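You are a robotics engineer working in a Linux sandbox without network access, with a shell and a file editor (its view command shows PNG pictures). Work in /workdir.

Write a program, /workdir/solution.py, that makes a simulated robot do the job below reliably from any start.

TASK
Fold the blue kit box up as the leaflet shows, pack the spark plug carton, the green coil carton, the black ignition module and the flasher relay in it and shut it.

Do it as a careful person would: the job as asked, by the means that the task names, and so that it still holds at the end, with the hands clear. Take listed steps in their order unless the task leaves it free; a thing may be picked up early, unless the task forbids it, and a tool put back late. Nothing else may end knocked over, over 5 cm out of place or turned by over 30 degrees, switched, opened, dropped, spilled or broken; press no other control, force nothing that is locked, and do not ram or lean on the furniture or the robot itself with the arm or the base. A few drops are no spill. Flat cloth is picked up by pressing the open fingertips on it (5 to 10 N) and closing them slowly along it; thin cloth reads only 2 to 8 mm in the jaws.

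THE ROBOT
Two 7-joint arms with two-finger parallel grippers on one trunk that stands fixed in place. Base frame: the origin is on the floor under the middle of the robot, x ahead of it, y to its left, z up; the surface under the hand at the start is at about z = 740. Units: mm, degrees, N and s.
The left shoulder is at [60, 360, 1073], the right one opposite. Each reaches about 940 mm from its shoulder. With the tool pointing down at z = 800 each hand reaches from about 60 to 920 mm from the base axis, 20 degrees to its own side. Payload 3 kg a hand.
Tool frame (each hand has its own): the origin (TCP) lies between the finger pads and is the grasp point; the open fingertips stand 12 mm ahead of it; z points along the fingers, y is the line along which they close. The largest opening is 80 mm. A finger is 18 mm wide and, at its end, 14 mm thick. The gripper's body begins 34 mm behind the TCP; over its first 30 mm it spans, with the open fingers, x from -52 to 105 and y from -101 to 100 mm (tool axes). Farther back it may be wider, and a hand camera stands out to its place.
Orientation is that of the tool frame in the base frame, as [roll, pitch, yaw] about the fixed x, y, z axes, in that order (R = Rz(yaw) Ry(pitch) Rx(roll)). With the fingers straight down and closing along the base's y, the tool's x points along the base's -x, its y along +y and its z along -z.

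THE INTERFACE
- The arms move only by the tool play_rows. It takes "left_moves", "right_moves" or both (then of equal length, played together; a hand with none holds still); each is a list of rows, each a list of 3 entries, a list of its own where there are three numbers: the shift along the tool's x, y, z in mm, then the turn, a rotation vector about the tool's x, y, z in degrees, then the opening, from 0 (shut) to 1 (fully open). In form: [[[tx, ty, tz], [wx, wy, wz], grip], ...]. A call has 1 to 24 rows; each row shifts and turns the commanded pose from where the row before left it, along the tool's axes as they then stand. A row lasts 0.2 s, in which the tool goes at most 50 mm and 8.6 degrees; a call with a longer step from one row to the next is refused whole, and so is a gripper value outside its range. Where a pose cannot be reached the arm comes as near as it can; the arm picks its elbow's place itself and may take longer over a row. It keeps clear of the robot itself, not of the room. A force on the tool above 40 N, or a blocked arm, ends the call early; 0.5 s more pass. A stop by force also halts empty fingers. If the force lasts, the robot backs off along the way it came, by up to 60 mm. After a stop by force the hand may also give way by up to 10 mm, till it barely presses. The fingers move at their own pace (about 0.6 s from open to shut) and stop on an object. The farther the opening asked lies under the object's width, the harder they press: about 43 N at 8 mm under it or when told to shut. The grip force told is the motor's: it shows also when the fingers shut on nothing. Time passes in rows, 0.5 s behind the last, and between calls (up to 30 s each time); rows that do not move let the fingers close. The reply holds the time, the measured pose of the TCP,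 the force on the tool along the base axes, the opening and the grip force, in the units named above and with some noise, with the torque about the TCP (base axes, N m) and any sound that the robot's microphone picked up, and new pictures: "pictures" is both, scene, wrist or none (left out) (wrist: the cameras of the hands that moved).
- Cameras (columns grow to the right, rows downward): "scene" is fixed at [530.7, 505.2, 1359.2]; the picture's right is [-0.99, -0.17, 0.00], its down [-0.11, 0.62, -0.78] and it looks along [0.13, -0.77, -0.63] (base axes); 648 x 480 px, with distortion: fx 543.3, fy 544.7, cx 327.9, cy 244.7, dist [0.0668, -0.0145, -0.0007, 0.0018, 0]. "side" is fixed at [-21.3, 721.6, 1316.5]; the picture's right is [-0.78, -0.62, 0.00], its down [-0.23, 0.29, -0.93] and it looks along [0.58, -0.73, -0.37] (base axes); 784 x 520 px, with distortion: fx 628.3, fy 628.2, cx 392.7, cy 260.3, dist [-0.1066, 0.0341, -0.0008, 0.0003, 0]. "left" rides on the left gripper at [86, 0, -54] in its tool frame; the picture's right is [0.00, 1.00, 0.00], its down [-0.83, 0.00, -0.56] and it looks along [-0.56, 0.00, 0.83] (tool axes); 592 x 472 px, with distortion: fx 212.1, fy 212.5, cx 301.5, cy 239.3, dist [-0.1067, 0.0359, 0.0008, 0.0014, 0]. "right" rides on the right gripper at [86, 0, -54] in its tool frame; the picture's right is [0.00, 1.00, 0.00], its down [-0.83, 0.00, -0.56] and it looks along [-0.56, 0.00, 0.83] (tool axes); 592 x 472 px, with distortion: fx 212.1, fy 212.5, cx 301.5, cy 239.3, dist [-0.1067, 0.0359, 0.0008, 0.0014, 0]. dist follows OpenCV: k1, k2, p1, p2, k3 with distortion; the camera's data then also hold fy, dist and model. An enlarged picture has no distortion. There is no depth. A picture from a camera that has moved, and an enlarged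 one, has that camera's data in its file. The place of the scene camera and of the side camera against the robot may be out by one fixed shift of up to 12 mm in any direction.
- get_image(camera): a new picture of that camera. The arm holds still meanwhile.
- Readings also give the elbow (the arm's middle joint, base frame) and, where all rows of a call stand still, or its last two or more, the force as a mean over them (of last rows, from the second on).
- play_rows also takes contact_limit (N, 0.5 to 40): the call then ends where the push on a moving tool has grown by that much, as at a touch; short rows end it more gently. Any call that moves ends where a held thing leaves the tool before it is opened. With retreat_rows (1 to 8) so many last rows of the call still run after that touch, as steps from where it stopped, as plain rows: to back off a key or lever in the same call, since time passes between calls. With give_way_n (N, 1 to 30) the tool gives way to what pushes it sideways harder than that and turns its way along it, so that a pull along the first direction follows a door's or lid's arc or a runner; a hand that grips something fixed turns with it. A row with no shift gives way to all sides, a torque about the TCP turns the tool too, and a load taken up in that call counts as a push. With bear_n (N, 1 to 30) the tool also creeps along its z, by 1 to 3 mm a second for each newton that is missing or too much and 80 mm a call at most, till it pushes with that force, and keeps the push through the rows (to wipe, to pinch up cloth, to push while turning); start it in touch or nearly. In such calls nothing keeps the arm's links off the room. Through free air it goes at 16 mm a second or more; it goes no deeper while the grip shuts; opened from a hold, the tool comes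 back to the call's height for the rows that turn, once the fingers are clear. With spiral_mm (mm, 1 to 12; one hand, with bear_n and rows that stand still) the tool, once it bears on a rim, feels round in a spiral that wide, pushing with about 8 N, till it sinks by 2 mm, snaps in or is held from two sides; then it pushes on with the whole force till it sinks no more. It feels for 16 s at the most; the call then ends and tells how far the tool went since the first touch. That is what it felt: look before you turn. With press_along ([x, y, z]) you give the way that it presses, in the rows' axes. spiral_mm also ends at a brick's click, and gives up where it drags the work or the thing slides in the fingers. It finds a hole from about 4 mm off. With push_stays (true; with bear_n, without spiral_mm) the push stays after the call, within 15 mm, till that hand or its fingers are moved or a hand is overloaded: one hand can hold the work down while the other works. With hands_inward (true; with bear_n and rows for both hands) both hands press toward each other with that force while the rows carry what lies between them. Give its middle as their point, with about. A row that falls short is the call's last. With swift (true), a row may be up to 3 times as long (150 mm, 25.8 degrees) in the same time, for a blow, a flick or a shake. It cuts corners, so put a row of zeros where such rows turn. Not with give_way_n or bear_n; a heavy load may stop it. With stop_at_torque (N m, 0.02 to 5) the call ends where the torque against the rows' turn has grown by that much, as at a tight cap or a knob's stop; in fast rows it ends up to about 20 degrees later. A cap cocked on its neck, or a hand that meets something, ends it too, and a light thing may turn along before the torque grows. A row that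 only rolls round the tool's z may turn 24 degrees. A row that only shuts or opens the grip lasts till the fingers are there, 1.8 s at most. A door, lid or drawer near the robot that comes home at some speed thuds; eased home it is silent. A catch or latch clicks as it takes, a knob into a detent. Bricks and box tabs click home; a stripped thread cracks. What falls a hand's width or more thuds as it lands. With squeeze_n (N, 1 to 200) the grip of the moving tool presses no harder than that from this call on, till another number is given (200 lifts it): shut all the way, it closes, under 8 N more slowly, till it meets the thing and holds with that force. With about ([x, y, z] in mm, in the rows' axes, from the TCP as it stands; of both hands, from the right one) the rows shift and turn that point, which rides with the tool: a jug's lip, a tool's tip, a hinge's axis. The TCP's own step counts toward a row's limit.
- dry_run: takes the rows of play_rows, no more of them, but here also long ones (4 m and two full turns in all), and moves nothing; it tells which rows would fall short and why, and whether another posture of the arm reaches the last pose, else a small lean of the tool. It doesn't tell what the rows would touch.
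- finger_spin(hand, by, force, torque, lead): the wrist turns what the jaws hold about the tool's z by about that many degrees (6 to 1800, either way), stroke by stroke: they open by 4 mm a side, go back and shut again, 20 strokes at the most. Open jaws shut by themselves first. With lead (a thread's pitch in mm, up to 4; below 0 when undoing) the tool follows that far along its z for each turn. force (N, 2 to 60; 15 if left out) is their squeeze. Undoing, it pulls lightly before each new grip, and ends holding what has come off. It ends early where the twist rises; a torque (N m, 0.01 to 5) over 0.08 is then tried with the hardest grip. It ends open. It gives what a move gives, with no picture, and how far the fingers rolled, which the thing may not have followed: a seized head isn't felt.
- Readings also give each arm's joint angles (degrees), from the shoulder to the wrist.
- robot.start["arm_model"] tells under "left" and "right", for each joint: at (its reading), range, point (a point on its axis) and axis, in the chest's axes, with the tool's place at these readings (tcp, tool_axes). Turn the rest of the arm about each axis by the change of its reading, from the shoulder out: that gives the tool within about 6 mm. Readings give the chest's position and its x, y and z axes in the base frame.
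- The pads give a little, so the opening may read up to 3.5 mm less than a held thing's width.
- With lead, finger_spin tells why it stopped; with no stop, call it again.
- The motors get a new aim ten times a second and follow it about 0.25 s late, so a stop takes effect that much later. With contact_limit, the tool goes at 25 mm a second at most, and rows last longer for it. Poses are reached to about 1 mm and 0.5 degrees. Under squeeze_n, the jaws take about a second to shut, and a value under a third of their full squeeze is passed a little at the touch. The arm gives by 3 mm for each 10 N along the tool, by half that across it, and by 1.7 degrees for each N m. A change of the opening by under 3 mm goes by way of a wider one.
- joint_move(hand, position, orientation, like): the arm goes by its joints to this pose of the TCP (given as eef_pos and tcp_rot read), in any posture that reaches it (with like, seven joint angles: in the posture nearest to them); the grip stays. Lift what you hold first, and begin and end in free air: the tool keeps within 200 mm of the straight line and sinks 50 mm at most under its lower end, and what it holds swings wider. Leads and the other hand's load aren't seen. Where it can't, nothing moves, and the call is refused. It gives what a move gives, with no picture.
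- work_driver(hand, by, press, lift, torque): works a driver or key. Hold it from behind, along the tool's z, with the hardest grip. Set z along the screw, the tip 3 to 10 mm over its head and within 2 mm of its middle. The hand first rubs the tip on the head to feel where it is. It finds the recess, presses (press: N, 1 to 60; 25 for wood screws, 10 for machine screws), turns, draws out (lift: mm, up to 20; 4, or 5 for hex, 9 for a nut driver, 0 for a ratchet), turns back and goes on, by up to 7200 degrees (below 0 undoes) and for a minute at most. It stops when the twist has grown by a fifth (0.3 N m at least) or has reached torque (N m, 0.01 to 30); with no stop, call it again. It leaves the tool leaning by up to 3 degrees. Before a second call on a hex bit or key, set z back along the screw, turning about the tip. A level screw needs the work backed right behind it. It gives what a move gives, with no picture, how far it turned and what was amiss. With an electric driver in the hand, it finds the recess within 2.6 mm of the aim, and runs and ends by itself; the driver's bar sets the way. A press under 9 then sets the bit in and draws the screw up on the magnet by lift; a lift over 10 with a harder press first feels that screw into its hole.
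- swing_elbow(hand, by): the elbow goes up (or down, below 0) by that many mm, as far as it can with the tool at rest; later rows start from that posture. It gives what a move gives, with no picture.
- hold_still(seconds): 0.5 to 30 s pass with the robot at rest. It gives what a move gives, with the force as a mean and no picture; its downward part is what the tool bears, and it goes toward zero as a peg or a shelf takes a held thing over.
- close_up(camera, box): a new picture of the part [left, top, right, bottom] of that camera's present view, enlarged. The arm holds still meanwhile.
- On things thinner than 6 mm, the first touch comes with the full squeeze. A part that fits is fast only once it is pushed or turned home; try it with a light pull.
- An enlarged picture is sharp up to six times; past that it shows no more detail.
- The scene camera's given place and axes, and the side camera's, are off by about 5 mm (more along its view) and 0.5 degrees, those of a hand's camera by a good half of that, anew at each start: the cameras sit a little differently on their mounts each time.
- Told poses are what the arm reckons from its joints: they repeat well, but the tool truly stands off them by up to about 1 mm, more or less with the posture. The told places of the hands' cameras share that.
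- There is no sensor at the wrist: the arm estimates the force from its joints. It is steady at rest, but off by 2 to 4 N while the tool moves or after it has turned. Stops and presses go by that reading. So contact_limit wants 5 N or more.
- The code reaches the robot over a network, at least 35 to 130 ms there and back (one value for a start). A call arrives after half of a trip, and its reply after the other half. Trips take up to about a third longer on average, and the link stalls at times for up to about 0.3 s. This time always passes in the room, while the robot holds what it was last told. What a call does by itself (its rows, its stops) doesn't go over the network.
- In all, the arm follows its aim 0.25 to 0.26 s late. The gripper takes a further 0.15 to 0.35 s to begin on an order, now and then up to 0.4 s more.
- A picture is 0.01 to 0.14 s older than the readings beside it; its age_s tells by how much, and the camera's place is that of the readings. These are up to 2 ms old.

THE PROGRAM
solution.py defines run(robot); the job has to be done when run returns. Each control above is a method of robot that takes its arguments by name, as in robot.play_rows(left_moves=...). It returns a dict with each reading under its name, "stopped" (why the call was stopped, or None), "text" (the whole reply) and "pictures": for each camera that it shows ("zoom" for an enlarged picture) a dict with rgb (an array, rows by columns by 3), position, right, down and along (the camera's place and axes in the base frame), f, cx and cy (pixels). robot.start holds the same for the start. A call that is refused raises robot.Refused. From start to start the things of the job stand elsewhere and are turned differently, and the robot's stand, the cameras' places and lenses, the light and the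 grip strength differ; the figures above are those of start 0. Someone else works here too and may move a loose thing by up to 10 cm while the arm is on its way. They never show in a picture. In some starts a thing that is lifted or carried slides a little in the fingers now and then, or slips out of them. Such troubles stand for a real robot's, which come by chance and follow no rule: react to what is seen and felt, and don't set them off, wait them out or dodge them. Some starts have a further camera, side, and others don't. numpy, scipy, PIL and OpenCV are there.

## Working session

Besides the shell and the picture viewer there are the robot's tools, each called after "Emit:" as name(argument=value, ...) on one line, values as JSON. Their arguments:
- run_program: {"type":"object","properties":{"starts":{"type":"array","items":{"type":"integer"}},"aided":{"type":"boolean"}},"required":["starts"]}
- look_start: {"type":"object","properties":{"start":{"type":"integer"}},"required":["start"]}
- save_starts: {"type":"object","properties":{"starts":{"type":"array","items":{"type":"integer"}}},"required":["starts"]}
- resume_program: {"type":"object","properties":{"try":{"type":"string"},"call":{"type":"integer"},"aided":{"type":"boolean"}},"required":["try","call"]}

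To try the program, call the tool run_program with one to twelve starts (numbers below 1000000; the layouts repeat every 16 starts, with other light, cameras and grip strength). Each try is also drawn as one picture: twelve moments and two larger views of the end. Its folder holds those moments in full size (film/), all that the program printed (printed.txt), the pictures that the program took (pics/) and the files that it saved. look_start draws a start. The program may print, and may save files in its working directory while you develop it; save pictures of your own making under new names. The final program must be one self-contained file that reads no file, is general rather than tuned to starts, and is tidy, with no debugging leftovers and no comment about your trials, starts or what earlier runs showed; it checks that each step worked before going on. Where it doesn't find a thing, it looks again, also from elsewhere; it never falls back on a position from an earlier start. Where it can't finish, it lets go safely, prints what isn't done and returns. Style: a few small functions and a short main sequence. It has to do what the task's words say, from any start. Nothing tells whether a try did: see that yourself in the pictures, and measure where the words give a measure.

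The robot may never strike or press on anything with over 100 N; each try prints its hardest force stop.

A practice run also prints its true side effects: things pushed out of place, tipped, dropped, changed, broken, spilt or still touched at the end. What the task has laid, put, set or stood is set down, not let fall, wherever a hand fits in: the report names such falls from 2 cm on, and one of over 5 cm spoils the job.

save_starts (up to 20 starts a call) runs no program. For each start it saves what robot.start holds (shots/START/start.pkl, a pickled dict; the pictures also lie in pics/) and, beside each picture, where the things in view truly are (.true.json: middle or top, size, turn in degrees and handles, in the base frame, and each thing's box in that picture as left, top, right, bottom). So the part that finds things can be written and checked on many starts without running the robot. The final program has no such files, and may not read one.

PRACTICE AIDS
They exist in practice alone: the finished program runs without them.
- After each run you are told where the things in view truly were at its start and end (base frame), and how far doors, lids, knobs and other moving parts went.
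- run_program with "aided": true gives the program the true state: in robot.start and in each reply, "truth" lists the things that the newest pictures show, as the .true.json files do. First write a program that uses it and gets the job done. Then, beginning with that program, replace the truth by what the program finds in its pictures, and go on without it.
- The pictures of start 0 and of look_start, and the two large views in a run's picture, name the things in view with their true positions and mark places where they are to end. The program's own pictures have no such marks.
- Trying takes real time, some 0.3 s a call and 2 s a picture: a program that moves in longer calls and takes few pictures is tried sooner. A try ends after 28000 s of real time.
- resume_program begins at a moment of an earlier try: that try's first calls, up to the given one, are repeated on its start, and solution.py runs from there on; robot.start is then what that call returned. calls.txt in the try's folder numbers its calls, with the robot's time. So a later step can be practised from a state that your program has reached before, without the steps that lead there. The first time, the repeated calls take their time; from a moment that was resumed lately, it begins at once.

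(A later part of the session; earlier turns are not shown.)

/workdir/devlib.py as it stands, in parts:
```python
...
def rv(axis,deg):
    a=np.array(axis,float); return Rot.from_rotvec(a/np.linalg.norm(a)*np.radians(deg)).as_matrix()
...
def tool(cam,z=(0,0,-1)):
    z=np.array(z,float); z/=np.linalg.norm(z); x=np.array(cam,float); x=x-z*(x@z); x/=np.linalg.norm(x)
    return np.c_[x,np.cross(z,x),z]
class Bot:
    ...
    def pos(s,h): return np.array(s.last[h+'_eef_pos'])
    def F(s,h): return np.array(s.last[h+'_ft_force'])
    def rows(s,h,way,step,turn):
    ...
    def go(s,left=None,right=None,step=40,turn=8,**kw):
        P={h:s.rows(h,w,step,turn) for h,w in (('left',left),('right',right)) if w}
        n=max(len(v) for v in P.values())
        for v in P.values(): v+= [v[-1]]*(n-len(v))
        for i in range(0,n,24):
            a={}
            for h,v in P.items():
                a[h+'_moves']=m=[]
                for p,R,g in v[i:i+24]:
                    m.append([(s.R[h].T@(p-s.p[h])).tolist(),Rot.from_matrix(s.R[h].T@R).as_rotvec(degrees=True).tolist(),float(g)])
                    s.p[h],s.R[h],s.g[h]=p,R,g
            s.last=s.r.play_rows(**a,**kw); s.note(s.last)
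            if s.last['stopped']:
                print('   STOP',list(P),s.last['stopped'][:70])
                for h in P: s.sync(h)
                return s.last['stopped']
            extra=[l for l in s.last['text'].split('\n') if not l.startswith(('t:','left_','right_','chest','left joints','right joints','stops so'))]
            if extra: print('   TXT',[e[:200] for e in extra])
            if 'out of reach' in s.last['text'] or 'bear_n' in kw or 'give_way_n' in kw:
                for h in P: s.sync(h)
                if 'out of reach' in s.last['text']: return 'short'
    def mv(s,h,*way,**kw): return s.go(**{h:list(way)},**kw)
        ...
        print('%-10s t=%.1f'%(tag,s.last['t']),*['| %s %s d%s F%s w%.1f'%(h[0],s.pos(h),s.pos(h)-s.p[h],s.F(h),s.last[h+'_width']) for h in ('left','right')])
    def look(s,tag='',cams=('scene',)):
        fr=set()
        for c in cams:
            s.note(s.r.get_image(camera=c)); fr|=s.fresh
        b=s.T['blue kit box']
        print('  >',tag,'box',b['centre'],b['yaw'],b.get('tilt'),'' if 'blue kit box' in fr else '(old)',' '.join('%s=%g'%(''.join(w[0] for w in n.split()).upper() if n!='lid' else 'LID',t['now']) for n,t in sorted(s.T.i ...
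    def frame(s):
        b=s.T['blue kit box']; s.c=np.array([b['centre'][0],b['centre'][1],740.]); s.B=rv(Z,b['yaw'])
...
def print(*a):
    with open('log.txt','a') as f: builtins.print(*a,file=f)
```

View /workdir/pics/a.png

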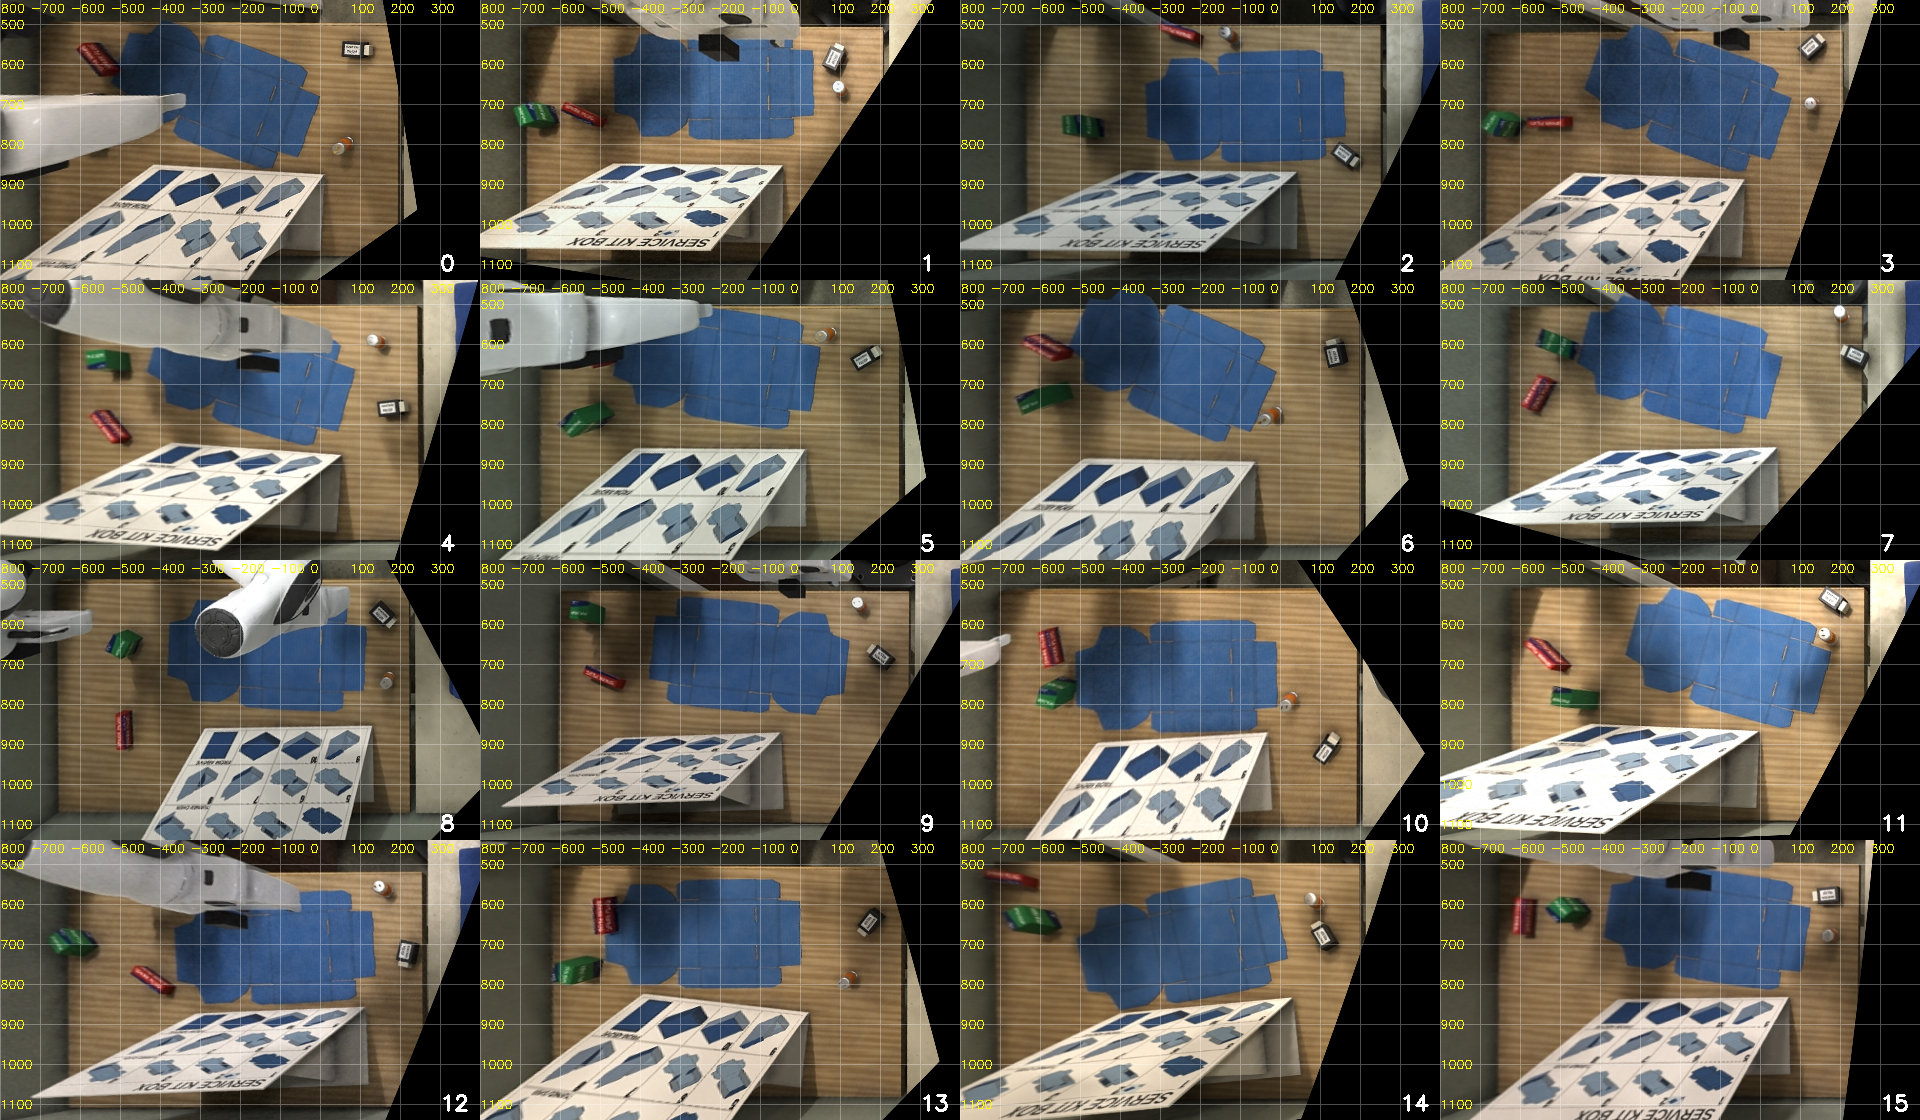

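```bash
cd /workdir
python3 - <<'E'
s=open('devlib.py').read()
s=s.replace("""        P={h:s.rows(h,w,step,turn)""","""        for h,w in (('left',left),('right',right)):
            if w and np.linalg.norm(s.F(h))<4:
                d=s.pos(h)-s.p[h]; s.p[h]=s.p[h]+d-np.clip(d,-.8,.8)
                Rm=Rot.from_euler('xyz',s.last[h+'_tcp_rot'],degrees=True).as_matrix(); d=Rot.from_matrix(s.R[h].T@Rm).as_rotvec(); s.R[h]=s.R[h]@Rot.from_rotvec(d-np.clip(d,-.007,.007)).as_matrix()
        P={h:s.rows(h,w,step,turn)""")
s=s.replace("def look(s,tag='',cams=('scene',)):","def look(s,tag='',cams=('scene','side')):")
open('devlib.py','w').write(s)
E
cat > steps.py <<'E'
L,Rr='left','right'; N=[(None,)]
def cs(a): return np.cos(np.radians(a)),np.sin(np.radians(a))
def at(b,point,R,off=(0,0,12.5),g=None,step=40):
    R=b.B@R; return (b.P(*point)-R@np.array(off,float),R,g,step)
def rep(b,h,tag): print('%-8s'%tag,h[0],'d',b.B.T@(b.pos(h)-b.p[h]),'F',b.B.T@b.F(h),'w',b.last[h+'_width'],b.last[h+'_finger_force'],'t',b.last['t'])
def up(b,h,z=130,g=None):
    p=b.p[h].copy(); p[2]=740+z; b.mv(h,(p,None,g))
def hold(b,h,x,y,R,n=25,g=1):
    b.mv(h,at(b,(x,y,110),R,g=g),at(b,(x,y,20),R),at(b,(x,y,5),R,step=8))
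    b.mv(h,*N*3,bear_n=n,push_stays=True,press_along=(b.R[h].T@-Z).tolist())
def place(b):
    b.frame(); hold(b,Rr,0,70,tool(X),15)
    b.c=np.array([590,-110,740.]); b.B=rv(Z,180)
    p=at(b,(0,70,0),tool(X)); p[0][2]=b.p[Rr][2]
    b.mv(Rr,p[:2],step=12,turn=4,bear_n=15)
    b.mv(Rr,*N*3,bear_n=28,push_stays=True)
    b.look('placed'); b.frame()
def lift(b,h,hinge,out,length,cam,end,wait,table=True,rend=40):
    hinge=np.array(hinge,float); ax=np.cross(out,Z); R0=tool(cam)
    off=np.abs(R0.T@out)@[9,14,0]*(R0.T@-out)+[0,0,12.5]
    def P(u,z,lean=0,step=40): return at(b,hinge+u*out+z*Z,rv(ax,lean)@R0,off,0,step)
    b.mv(h,P(length+6,110),P(length+6,20,8*table))
    if table:
        b.mv(h,P(length+6,4,8,8),P(length+6,-1.5,8,2),P(length-4.5,-1.5,8,3),*N); rep(b,h,'edge')
        r=length-4.5
        b.mv(h,*[P(r*cs(a)[0],r*cs(a)[1],8+a/4) for a in range(3,22,3)]); rep(b,h,'first'); b.look('first')
        b.mv(h,P(length+6,16,8,6),P(length+6,1,0,5)); b.look('set')
        drop=0; a0=8
    else:
        b.mv(h,P(length+6,-7,0,10)); a0=0
    r=length-4
    way=[P(r*cs(a0)[0],length*cs(a0)[1]-6.5,0,4)]
    for a in range(a0+4,90,4):
        r=length-4*np.clip((60-a)/40,0,1); way.append(P(r*cs(a)[0]+.75*cs(a)[1],r*cs(a)[1]-6.5))
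    for a in np.linspace(92,end,10):
        r=np.interp(a,[90,end],[length-7,rend]); way.append(P(r*cs(a)[0]+.75*cs(a)[1],.75+r*cs(a)[1]-.75*cs(a)[0]))
    b.mv(h,*way[:12]); rep(b,h,'mid'); b.mv(h,*way[12:]); rep(b,h,'over'); b.look('over')
    b.last=b.r.hold_still(seconds=wait)
    b.mv(h,*way[:-11:-2],P(20,length-7),P(20,110)); b.look('free'); b.frame()
def sides(b):
    lift(b,L,(86,-58,0),X,52.5,tool(X),148,15,False)
    lift(b,L,(-86,-58,0),-X,52.5,tool(X),148,15)
def ear(b,h,sx,sy,cam,end=154,wait=8):
    hinge=np.array([86*sx,72*sy,0]); r=45 if sy<0 else 43
    def P(a,z,g,step=40):
        Q=rv(Z,a*sx*sy); return at(b,hinge+Q@[0,r*sy,z],Q@tool(cam),g=g,step=step)
    b.mv(h,P(0,110,.5),P(0,36,.5,20)); b.mv(h,P(0,36,0),squeeze_n=20); rep(b,h,'pinch')
    b.mv(h,*[P(a,36,0) for a in np.linspace(0,end,21)[1:]]); rep(b,h,'bent'); print(b.last[h+'_joint angles']); b.look('bent')
    b.last=b.r.hold_still(seconds=wait)
    b.mv(h,*[P(a,36,0) for a in np.linspace(end,88,10)[1:]],P(88,36,.3),P(88,110,.3)); b.look('free'); b.frame()
E
cat > exp.py <<'E'
def run(robot):
    b=Bot(robot); b.mv(L,([500,250,950],)); place(b); sides(b)
    up(b,Rr); hold(b,Rr,0,210,tool(X)); b.look(); b.frame()
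    ear(b,L,1,-1,-Y); ear(b,L,-1,-1,-Y)
E
cat devlib.py steps.py exp.py > solution.py
```

```text
(no output)
```

Emit:
run_program(starts=[8], aided=true)

```text
start 8: the program crashed; ended at 10 s after 7 calls; force stops 0; side effects: kit box is still touched; kit box back is still touched; kit box lid is still touched; picture: runs/015_start8/film.png
truly, at the start (base frame, mm): blue kit box middle [692.0, -93.0, 741.0], turned 177.0 degrees; spark plug carton middle [876.0, -511.0, 752.0], turned -179.0 degrees; blue kit box inside top [692.0, -94.0, 742.0], turned 177.0 degrees; green coil carton middle [658.0, -501.0, 762.0], turned -29.0 degrees; black ignition module middle [590.0, 140.0, 751.0], turned 46.0 degrees; flasher relay middle [751.0, 150.0, 760.0], turned 35.0 degrees; blue kit box right front ear middle [586.0, 14.0, 741.0], turned to -0.0 degrees (shut 90.0, open 0.0); blue kit box right side middle [581.0, -87.0, 741.0], turned to -0.0 degrees (shut 90.0, open 0.0); blue kit box wall top middle [699.0, 36.0, 741.0], turned to -0.0 degrees (shut 90.0, open 0.0); blue kit box inner wall middle [700.0, 64.0, 741.0], turned to -0.0 degrees (shut 90.0, open 0.0); blue kit box front wall middle [697.0, 8.0, 741.0], turned to -0.0 degrees (shut 90.0, open 0.0); blue kit box right lid wing middle [580.0, -289.0, 741.0], turned to 0.0 degrees (shut 90.0, open 0.0); blue kit box right back ear middle [576.0, -187.0, 741.0], turned to 0.0 degrees (shut 90.0, open 0.0); blue kit box lid flap middle [678.0, -383.0, 741.0], turned to 0.0 degrees (shut 90.0, open 0.0); blue kit box lid middle [683.0, -290.0, 741.0], turned to 0.0 degrees (shut 90.0, open 0.0); blue kit box back wall middle [687.0, -193.0, 741.0], turned to -0.0 degrees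 (shut 90.0, open 0.0)
truly, at the end (base frame, mm): blue kit box middle [616.0, -104.0, 741.0], turned 178.0 degrees; spark plug carton middle [876.0, -511.0, 752.0], turned -179.0 degrees; blue kit box inside top [616.0, -105.0, 742.0], turned 178.0 degrees; green coil carton middle [658.0, -501.0, 762.0], turned -29.0 degrees; black ignition module middle [590.0, 140.0, 751.0], turned 46.0 degrees; flasher relay middle [751.0, 150.0, 760.0], turned 35.0 degrees; blue kit box back wall middle [612.0, -204.0, 741.0], turned to -0.0 degrees (shut 90.0, open 0.0); blue kit box right back ear middle [501.0, -200.0, 741.0], turned to 0.2 degrees (shut 90.0, open 0.0); blue kit box right side middle [504.0, -100.0, 741.0], turned to 0.2 degrees (shut 90.0, open 0.0); blue kit box lid middle [609.0, -301.0, 741.0], turned to 0.0 degrees (shut 90.0, open 0.0); blue kit box left back ear middle [724.0, -207.0, 741.0], turned to 0.3 degrees (shut 90.0, open 0.0); blue kit box left side middle [728.0, -107.0, 741.0], turned to 0.3 degrees (shut 90.0, open 0.0); blue kit box right lid wing middle [506.0, -301.0, 741.0], turned to 0.5 degrees (shut 90.0, open 0.0); blue kit box left lid wing middle [711.0, -308.0, 741.0], turned to 0.6 degrees (shut 90.0, open 0.0); blue kit box front wall middle [619.0, -3.0, 741.0], turned to 0.1 degrees (shut 90.0, open 0.0); blue kit box right front ear middle [507.0, 2.0, 741.0], turned to 0.3 degrees (shut 90.0, open 0.0)
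truly, parts that move: blue kit box right front ear turns from 90 (shut) to 0 (open) degrees: -0 at the start, -0 to 0.3 on the way, 0.3 at the end; blue kit box right side turns from 90 (shut) to 0 (open) degrees: -0 at the start, -0 to 0.2 on the way, 0.2 at the end; blue kit box wall top turns from 90 (shut) to 0 (open) degrees: -0 at the start, -0 to -0 on the way, -0 at the end; blue kit box inner wall turns from 90 (shut) to 0 (open) degrees: -0 at the start, -0 to -0 on the way, -0 at the end; blue kit box front wall turns from 90 (shut) to 0 (open) degrees: -0 at the start, -0 to 0.1 on the way, 0.1 at the end; blue kit box right lid wing turns from 90 (shut) to 0 (open) degrees: 0 at the start, 0 to 0.5 on the way, 0.5 at the end; blue kit box right back ear turns from 90 (shut) to 0 (open) degrees: 0 at the start, 0 to 0.2 on the way, 0.2 at the end; blue kit box lid flap turns from 90 (shut) to 0 (open) degrees: 0 at the start, 0 to 0 on the way, 0 at the end
Traceback (most recent call last):
  File "solution.py", line 128, in run
    b=Bot(robot); b.mv(L,([500,250,950],)); place(b); sides(b)
                                                      ~~~~~^^^
  File "solution.py", line 117, in sides
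    lift(b,L,(86,-58,0),X,52.5,tool(X),148,15,False)
    ~~~~^^^^^^^^^^^^^^^^^^^^^^^^^^^^^^^^^^^^^^^^^^^^
  File "solution.py", line 96, in lift
    off=np.abs(R0.T@out)@[9,14,0]*(R0.T@-out)+[0,0,12.5]
        ~~~~~~~~~~~~~~~~^~~~~~~~~
ValueError: matmul: Input operand 1 has a mismatch in its core dimension 0, with gufunc signature (n?,k),(k,m?)->(n?,m?) (size 3 is different from 7)
```

```bash
cd /workdir; ./lg
```

```text
/workdir/runs/015_start8
  > placed box [616.0, -104.0, 741.0] 178.0 0  LLW=0.6
```

```bash
cd /workdir && ls && cat devlib.py && cat steps.py && cat exp.py && cat lg
```

```text
cam.py
devlib.py
exp.py
exp_rock.py
lg
mont.py
pics
runs
shots
solution.py
start0
steps.py
tr.py
import numpy as np, pickle
from scipy.spatial.transform import Rotation as Rot, Slerp
np.set_printoptions(precision=1,suppress=True,linewidth=200)
def rv(axis,deg):
    a=np.array(axis,float); return Rot.from_rotvec(a/np.linalg.norm(a)*np.radians(deg)).as_matrix()
X,Y,Z=np.eye(3)
def tool(cam,z=(0,0,-1)):
    z=np.array(z,float); z/=np.linalg.norm(z); x=np.array(cam,float); x=x-z*(x@z); x/=np.linalg.norm(x)
    return np.c_[x,np.cross(z,x),z]
class Bot:
    def __init__(s,robot):
        s.r=robot; s.last=robot.start; s.p={}; s.R={}; s.g={}; s.T={}
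        for h in ('left','right'):
            s.sync(h); s.g[h]=min(1,max(0,s.last[h+'_width']/80))
            if s.g[h]<.04: s.g[h]=0
        s.note(robot.start)
    def note(s,r):
        tr=r.get('truth')
        if tr:
            if isinstance(tr,dict): tr=tr.get('things',tr)
            s.fresh=set()
            for t in tr:
                n=t['name'].replace('blue kit box ',''); s.T[n]=t; s.fresh.add(n)
    def sync(s,h):
        s.p[h]=np.array(s.last[h+'_eef_pos'],float); s.R[h]=Rot.from_euler('xyz',s.last[h+'_tcp_rot'],degrees=True).as_matrix()
    def pos(s,h): return np.array(s.last[h+'_eef_pos'])
    def F(s,h): return np.array(s.last[h+'_ft_force'])
    def rows(s,h,way,step,turn):
        p,R,g=s.p[h],s.R[h],s.g[h]; out=[]
        for w in way:
            q=p if w[0] is None else np.array(w[0],float); Q=w[1] if len(w)>1 and w[1] is not None else R; g=w[2] if len(w)>2 and w[2] is not None else g
            st=w[3] if len(w)>3 else step
            d=Rot.from_matrix(R.T@Q).as_rotvec(); n=max(1,int(np.ceil(max(np.linalg.norm(q-p)/st,np.degrees(np.linalg.norm(d))/turn)-1e-6)))
            for k in range(1,n+1): out.append((p+(q-p)*k/n,R@Rot.from_rotvec(d*k/n).as_matrix(),g))
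            p,R=q,Q
        return out
    def go(s,left=None,right=None,step=40,turn=8,**kw):
        for h,w in (('left',left),('right',right)):
            if w and np.linalg.norm(s.F(h))<4:
                d=s.pos(h)-s.p[h]; s.p[h]=s.p[h]+d-np.clip(d,-.8,.8)
                Rm=Rot.from_euler('xyz',s.last[h+'_tcp_rot'],degrees=True).as_matrix(); d=Rot.from_matrix(s.R[h].T@Rm).as_rotvec(); s.R[h]=s.R[h]@Rot.from_rotvec(d-np.clip(d,-.007,.007)).as_matrix()
        P={h:s.rows(h,w,step,turn) for h,w in (('left',left),('right',right)) if w}
        n=max(len(v) for v in P.values())
        for v in P.values(): v+= [v[-1]]*(n-len(v))
        for i in range(0,n,24):
            a={}
            for h,v in P.items():
                a[h+'_moves']=m=[]
                for p,R,g in v[i:i+24]:
                    m.append([(s.R[h].T@(p-s.p[h])).tolist(),Rot.from_matrix(s.R[h].T@R).as_rotvec(degrees=True).tolist(),float(g)])
                    s.p[h],s.R[h],s.g[h]=p,R,g
            s.last=s.r.play_rows(**a,**kw); s.note(s.last)
            if s.last['stopped']:
                print('   STOP',list(P),s.last['stopped'][:70])
                for h in P: s.sync(h)
                return s.last['stopped']
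            extra=[l for l in s.last['text'].split('\n') if not l.startswith(('t:','left_','right_','chest','left joints','right joints','stops so'))]
            if extra: print('   TXT',[e[:200] for e in extra])
            if 'out of reach' in s.last['text'] or 'bear_n' in kw or 'give_way_n' in kw:
                for h in P: s.sync(h)
                if 'out of reach' in s.last['text']: return 'short'
    def mv(s,h,*way,**kw): return s.go(**{h:list(way)},**kw)
    def st(s,tag=''):
        print('%-10s t=%.1f'%(tag,s.last['t']),*['| %s %s d%s F%s w%.1f'%(h[0],s.pos(h),s.pos(h)-s.p[h],s.F(h),s.last[h+'_width']) for h in ('left','right')])
    def look(s,tag='',cams=('scene','side')):
        fr=set()
        for c in cams:
            s.note(s.r.get_image(camera=c)); fr|=s.fresh
        b=s.T['blue kit box']
        print('  >',tag,'box',b['centre'],b['yaw'],b.get('tilt'),'' if 'blue kit box' in fr else '(old)',' '.join('%s=%g'%(''.join(w[0] for w in n.split()).upper() if n!='lid' else 'LID',t['now']) for n,t in sorted(s.T.items()) if 'now' in t and n in fr and abs(t['now'])>.5))
    def frame(s):
        b=s.T['blue kit box']; s.c=np.array([b['centre'][0],b['centre'][1],740.]); s.B=rv(Z,b['yaw'])
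    def P(s,x,y,z): return s.c+s.B@np.array([x,y,z],float)
import builtins
def print(*a):
    with open('log.txt','a') as f: builtins.print(*a,file=f)
L,Rr='left','right'; N=[(None,)]
def cs(a): return np.cos(np.radians(a)),np.sin(np.radians(a))
def at(b,point,R,off=(0,0,12.5),g=None,step=40):
    R=b.B@R; return (b.P(*point)-R@np.array(off,float),R,g,step)
def rep(b,h,tag): print('%-8s'%tag,h[0],'d',b.B.T@(b.pos(h)-b.p[h]),'F',b.B.T@b.F(h),'w',b.last[h+'_width'],b.last[h+'_finger_force'],'t',b.last['t'])
def up(b,h,z=130,g=None):
    p=b.p[h].copy(); p[2]=740+z; b.mv(h,(p,None,g))
def hold(b,h,x,y,R,n=25,g=1):
    b.mv(h,at(b,(x,y,110),R,g=g),at(b,(x,y,20),R),at(b,(x,y,5),R,step=8))
    b.mv(h,*N*3,bear_n=n,push_stays=True,press_along=(b.R[h].T@-Z).tolist())
def place(b):
    b.frame(); hold(b,Rr,0,70,tool(X),15)
    b.c=np.array([590,-110,740.]); b.B=rv(Z,180)
    p=at(b,(0,70,0),tool(X)); p[0][2]=b.p[Rr][2]
    b.mv(Rr,p[:2],step=12,turn=4,bear_n=15)
    b.mv(Rr,*N*3,bear_n=28,push_stays=True)
    b.look('placed'); b.frame()
def lift(b,h,hinge,out,length,cam,end,wait,table=True,rend=40):
    hinge=np.array(hinge,float); ax=np.cross(out,Z); R0=tool(cam)
    off=np.abs(R0.T@out)@[9,14,0]*(R0.T@-out)+[0,0,12.5]
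    def P(u,z,lean=0,step=40): return at(b,hinge+u*out+z*Z,rv(ax,lean)@R0,off,0,step)
    b.mv(h,P(length+6,110),P(length+6,20,8*table))
    if table:
        b.mv(h,P(length+6,4,8,8),P(length+6,-1.5,8,2),P(length-4.5,-1.5,8,3),*N); rep(b,h,'edge')
        r=length-4.5
        b.mv(h,*[P(r*cs(a)[0],r*cs(a)[1],8+a/4) for a in range(3,22,3)]); rep(b,h,'first'); b.look('first')
        b.mv(h,P(length+6,16,8,6),P(length+6,1,0,5)); b.look('set')
        drop=0; a0=8
    else:
        b.mv(h,P(length+6,-7,0,10)); a0=0
    r=length-4
    way=[P(r*cs(a0)[0],length*cs(a0)[1]-6.5,0,4)]
    for a in range(a0+4,90,4):
        r=length-4*np.clip((60-a)/40,0,1); way.append(P(r*cs(a)[0]+.75*cs(a)[1],r*cs(a)[1]-6.5))
    for a in np.linspace(92,end,10):
        r=np.interp(a,[90,end],[length-7,rend]); way.append(P(r*cs(a)[0]+.75*cs(a)[1],.75+r*cs(a)[1]-.75*cs(a)[0]))
    b.mv(h,*way[:12]); rep(b,h,'mid'); b.mv(h,*way[12:]); rep(b,h,'over'); b.look('over')
    b.last=b.r.hold_still(seconds=wait)
    b.mv(h,*way[:-11:-2],P(20,length-7),P(20,110)); b.look('free'); b.frame()
def sides(b):
    lift(b,L,(86,-58,0),X,52.5,tool(X),148,15,False)
    lift(b,L,(-86,-58,0),-X,52.5,tool(X),148,15)
def ear(b,h,sx,sy,cam,end=154,wait=8):
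    hinge=np.array([86*sx,72*sy,0]); r=45 if sy<0 else 43
    def P(a,z,g,step=40):
        Q=rv(Z,a*sx*sy); return at(b,hinge+Q@[0,r*sy,z],Q@tool(cam),g=g,step=step)
    b.mv(h,P(0,110,.5),P(0,36,.5,20)); b.mv(h,P(0,36,0),squeeze_n=20); rep(b,h,'pinch')
    b.mv(h,*[P(a,36,0) for a in np.linspace(0,end,21)[1:]]); rep(b,h,'bent'); print(b.last[h+'_joint angles']); b.look('bent')
    b.last=b.r.hold_still(seconds=wait)
    b.mv(h,*[P(a,36,0) for a in np.linspace(end,88,10)[1:]],P(88,36,.3),P(88,110,.3)); b.look('free'); b.frame()
def run(robot):
    b=Bot(robot); b.mv(L,([500,250,950],)); place(b); sides(b)
    up(b,Rr); hold(b,Rr,0,210,tool(X)); b.look(); b.frame()
    ear(b,L,1,-1,-Y); ear(b,L,-1,-1,-Y)
#!/bin/bash
d=$(ls -d /workdir/runs/*|tail -1); echo $d; cut -c1-${1:-220} $d/log.txt
```

View /workdir/start0/pics/000_scene.png

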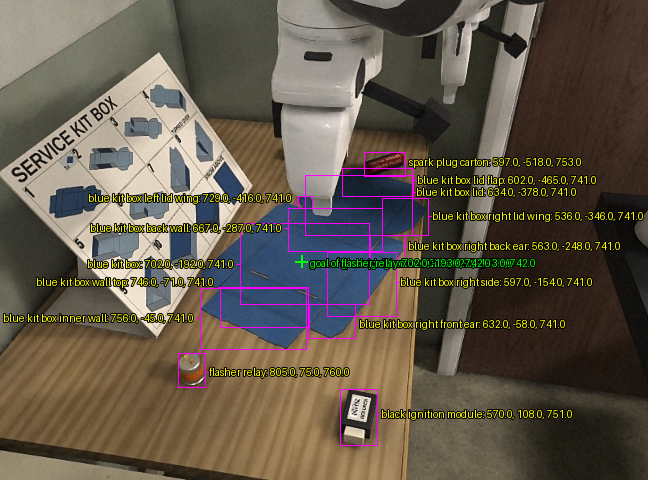

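```bash
cd /workdir && ls -la pics runs && ls runs/001*/pics runs/002*/pics
```

```text
pics:
total 10744
drwxr-xr-x 2 agent agent    4096 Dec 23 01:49 .
drwxr-xr-x 6 agent agent    4096 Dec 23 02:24 ..
-rw-r--r-- 1 agent agent 2661557 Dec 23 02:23 a.png
-rw-r--r-- 1 agent agent 1154419 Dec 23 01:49 b.png
-rw-r--r-- 1 agent agent 3672860 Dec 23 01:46 m_scene0.png
-rw-r--r-- 1 agent agent 3500433 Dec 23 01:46 m_scene1.png

runs:
total 64
drwxr-xr-x 16 agent agent 4096 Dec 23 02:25 .
drwxr-xr-x  6 agent agent 4096 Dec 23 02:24 ..
drwxr-xr-x  4 agent agent 4096 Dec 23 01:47 002_start0
drwxr-xr-x  4 agent agent 4096 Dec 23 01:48 003_start1
drwxr-xr-x  4 agent agent 4096 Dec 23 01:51 004_start8
drwxr-xr-x  4 agent agent 4096 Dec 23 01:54 005_start8
drwxr-xr-x  4 agent agent 4096 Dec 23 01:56 006_start8
drwxr-xr-x  4 agent agent 4096 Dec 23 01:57 007_start8
drwxr-xr-x  4 agent agent 4096 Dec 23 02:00 008_start8
drwxr-xr-x  4 agent agent 4096 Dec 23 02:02 009_start8
drwxr-xr-x  4 agent agent 4096 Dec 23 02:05 010_start8
drwxr-xr-x  4 agent agent 4096 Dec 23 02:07 011_start8
drwxr-xr-x  4 agent agent 4096 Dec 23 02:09 012_start8
drwxr-xr-x  4 agent agent 4096 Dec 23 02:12 013_start8
drwxr-xr-x  4 agent agent 4096 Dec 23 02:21 014_start8
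drwxr-xr-x  4 agent agent 4096 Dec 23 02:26 015_start8
runs/002_start0/pics:
000_left.json
000_left.png
000_right.json
000_right.png
000_scene.json
000_scene.png
000_side.json
000_side.png
001_zoom.json
001_zoom.png
002_zoom.json
002_zoom.png
003_zoom.json
003_zoom.png
004_zoom.json
004_zoom.png
005_zoom.json
005_zoom.png
006_zoom.json
006_zoom.png
007_zoom.json
007_zoom.png
008_zoom.json
008_zoom.png
009_zoom.json
009_zoom.png
010_zoom.json
010_zoom.png
011_zoom.json
011_zoom.png
012_zoom.json
012_zoom.png
013_zoom.json
013_zoom.png
014_zoom.json
014_zoom.png
015_zoom.json
015_zoom.png
016_zoom.json
016_zoom.pngls: cannot access 'runs/001*/pics': No such file or directory
```

View /workdir/pics/b.png

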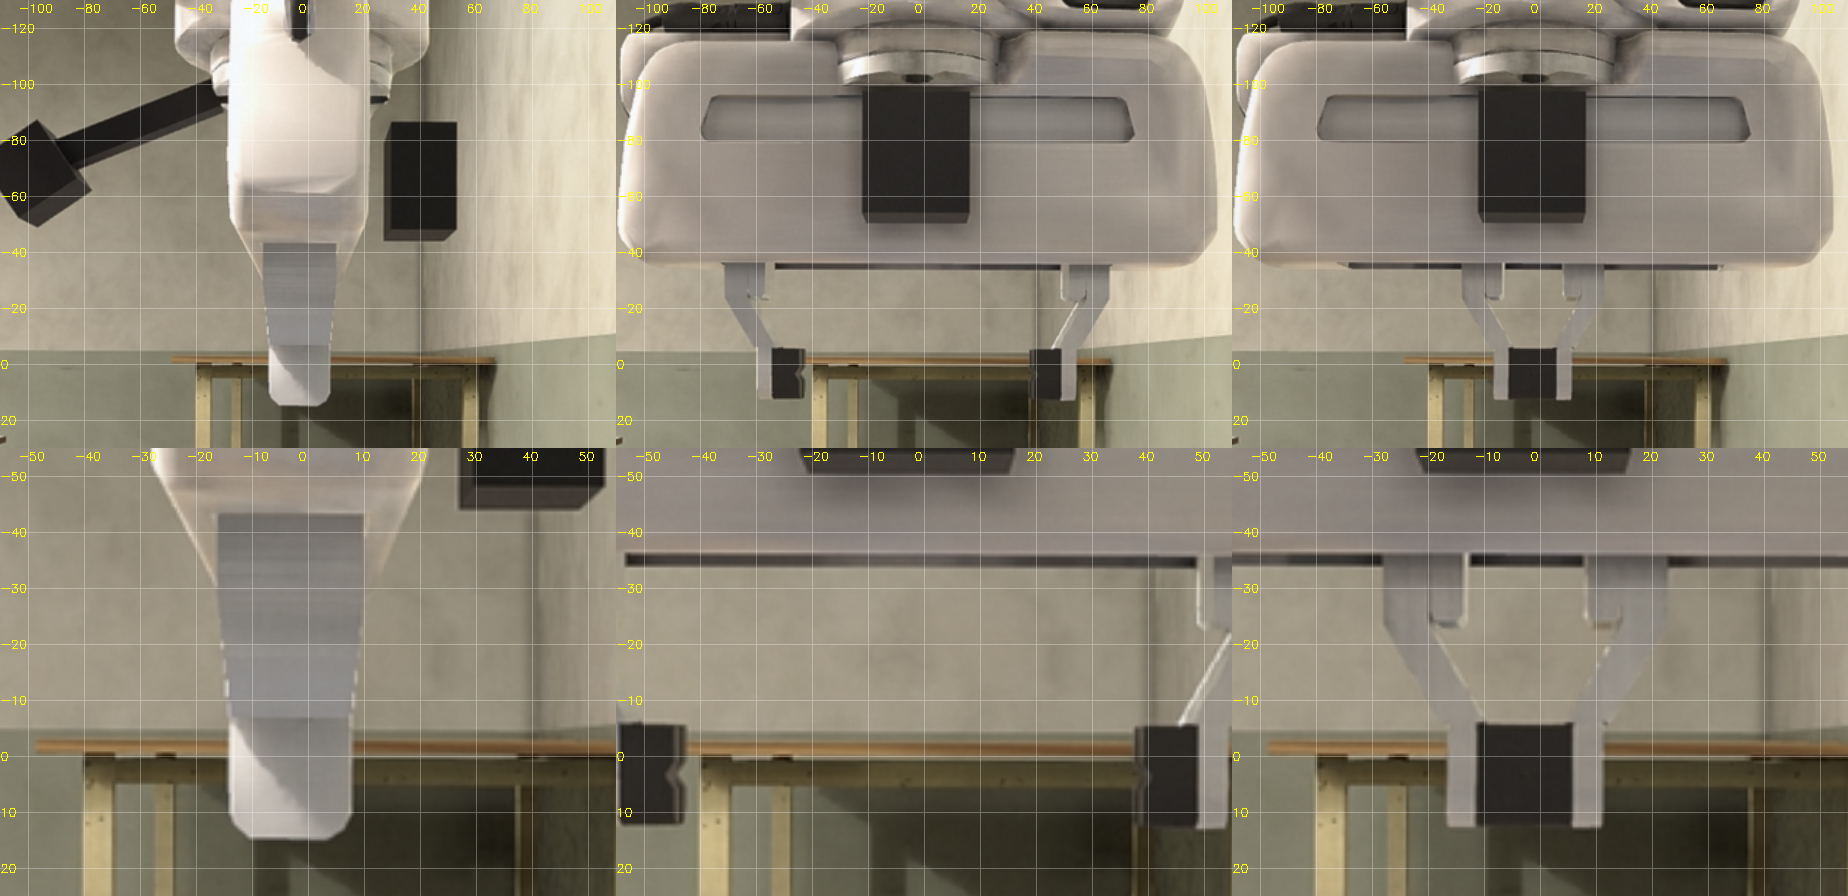

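```bash
cd /workdir && cat cam.py tr.py mont.py && python3 mont.py pics/a.png 3 0.8 runs/002_start0/pics/00[1-6]_zoom.png; ./lg; nproc; free -g
```

```text
import numpy as np, cv2
def project(pic,P):
    d=np.asarray(P,float)-pic['position']; z=d@np.asarray(pic['along']); x=d@np.asarray(pic['right'])/z; y=d@np.asarray(pic['down'])/z
    k=pic.get('dist')
    if k is not None:
        r=x*x+y*y; s=1+k[0]*r+k[1]*r*r+k[4]*r**3
        x,y=x*s+2*k[2]*x*y+k[3]*(r+2*x*x),y*s+k[2]*(r+2*y*y)+2*k[3]*x*y
    return np.stack([pic['cx']+pic['f']*x,pic['cy']+pic.get('fy',pic['f'])*y],-1)
def ortho(pic,o,u,v,ur,vr,res):
    U,V=np.meshgrid(np.arange(*ur,res),np.arange(*vr,res))
    q=project(pic,np.asarray(o)+U[...,None]*np.asarray(u)+V[...,None]*np.asarray(v)).astype(np.float32)
    return cv2.remap(pic['rgb'],q[...,0],q[...,1],cv2.INTER_LINEAR)
def grid(im,ur,vr,res,d):
    im=np.ascontiguousarray(im); o=im.copy()
    for u in range(int(np.ceil(ur[0]/d))*d,ur[1],d):
        x=int(round((u-ur[0])/res)); cv2.line(o,(x,0),(x,im.shape[0]),(255,255,255),1)
    for v in range(int(np.ceil(vr[0]/d))*d,vr[1],d):
        y=int(round((v-vr[0])/res)); cv2.line(o,(0,y),(im.shape[1],y),(255,255,255),1)
    o=cv2.addWeighted(o,.3,im,.7,0)
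    for u in range(int(np.ceil(ur[0]/d))*d,ur[1],d): cv2.putText(o,str(u),(int((u-ur[0])/res)-10,12),0,.4,(255,255,0),1)
    for v in range(int(np.ceil(vr[0]/d))*d,vr[1],d): cv2.putText(o,str(v),(0,int((v-vr[0])/res)+4),0,.4,(255,255,0),1)
    return o
import json,glob,pickle
def truth(s):
    T={}
    for f in sorted(glob.glob(f'shots/{s}/pics/*.true.json')):
        for t in json.load(open(f))['things']:
            t=dict(t); t.pop('box',None); T[t['name']]=t
    return T
def start(s): return pickle.load(open(f'shots/{s}/start.pkl','rb'))
import sys
from PIL import Image
def mont(files,out,cols=3,scale=1.0):
    ims=[Image.open(f).convert('RGB') for f in files]
    w=max(i.width for i in ims); h=max(i.height for i in ims)
    W=Image.new('RGB',(w*min(cols,len(ims)),h*((len(ims)+cols-1)//cols)))
    for k,i in enumerate(ims): W.paste(i,(w*(k%cols),h*(k//cols)))
    if scale!=1: W=W.resize((int(W.width*scale),int(W.height*scale)),Image.LANCZOS)
    W.save(out)
if __name__=='__main__':
    mont(sys.argv[4:],sys.argv[1],int(sys.argv[2]),float(sys.argv[3]))
/workdir/runs/015_start8
  > placed box [616.0, -104.0, 741.0] 178.0 0  LLW=0.6
2
               total        used        free      shared  buff/cache   available
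Mem:               3           0           3           0           0           3
Swap:              0           0           0
```

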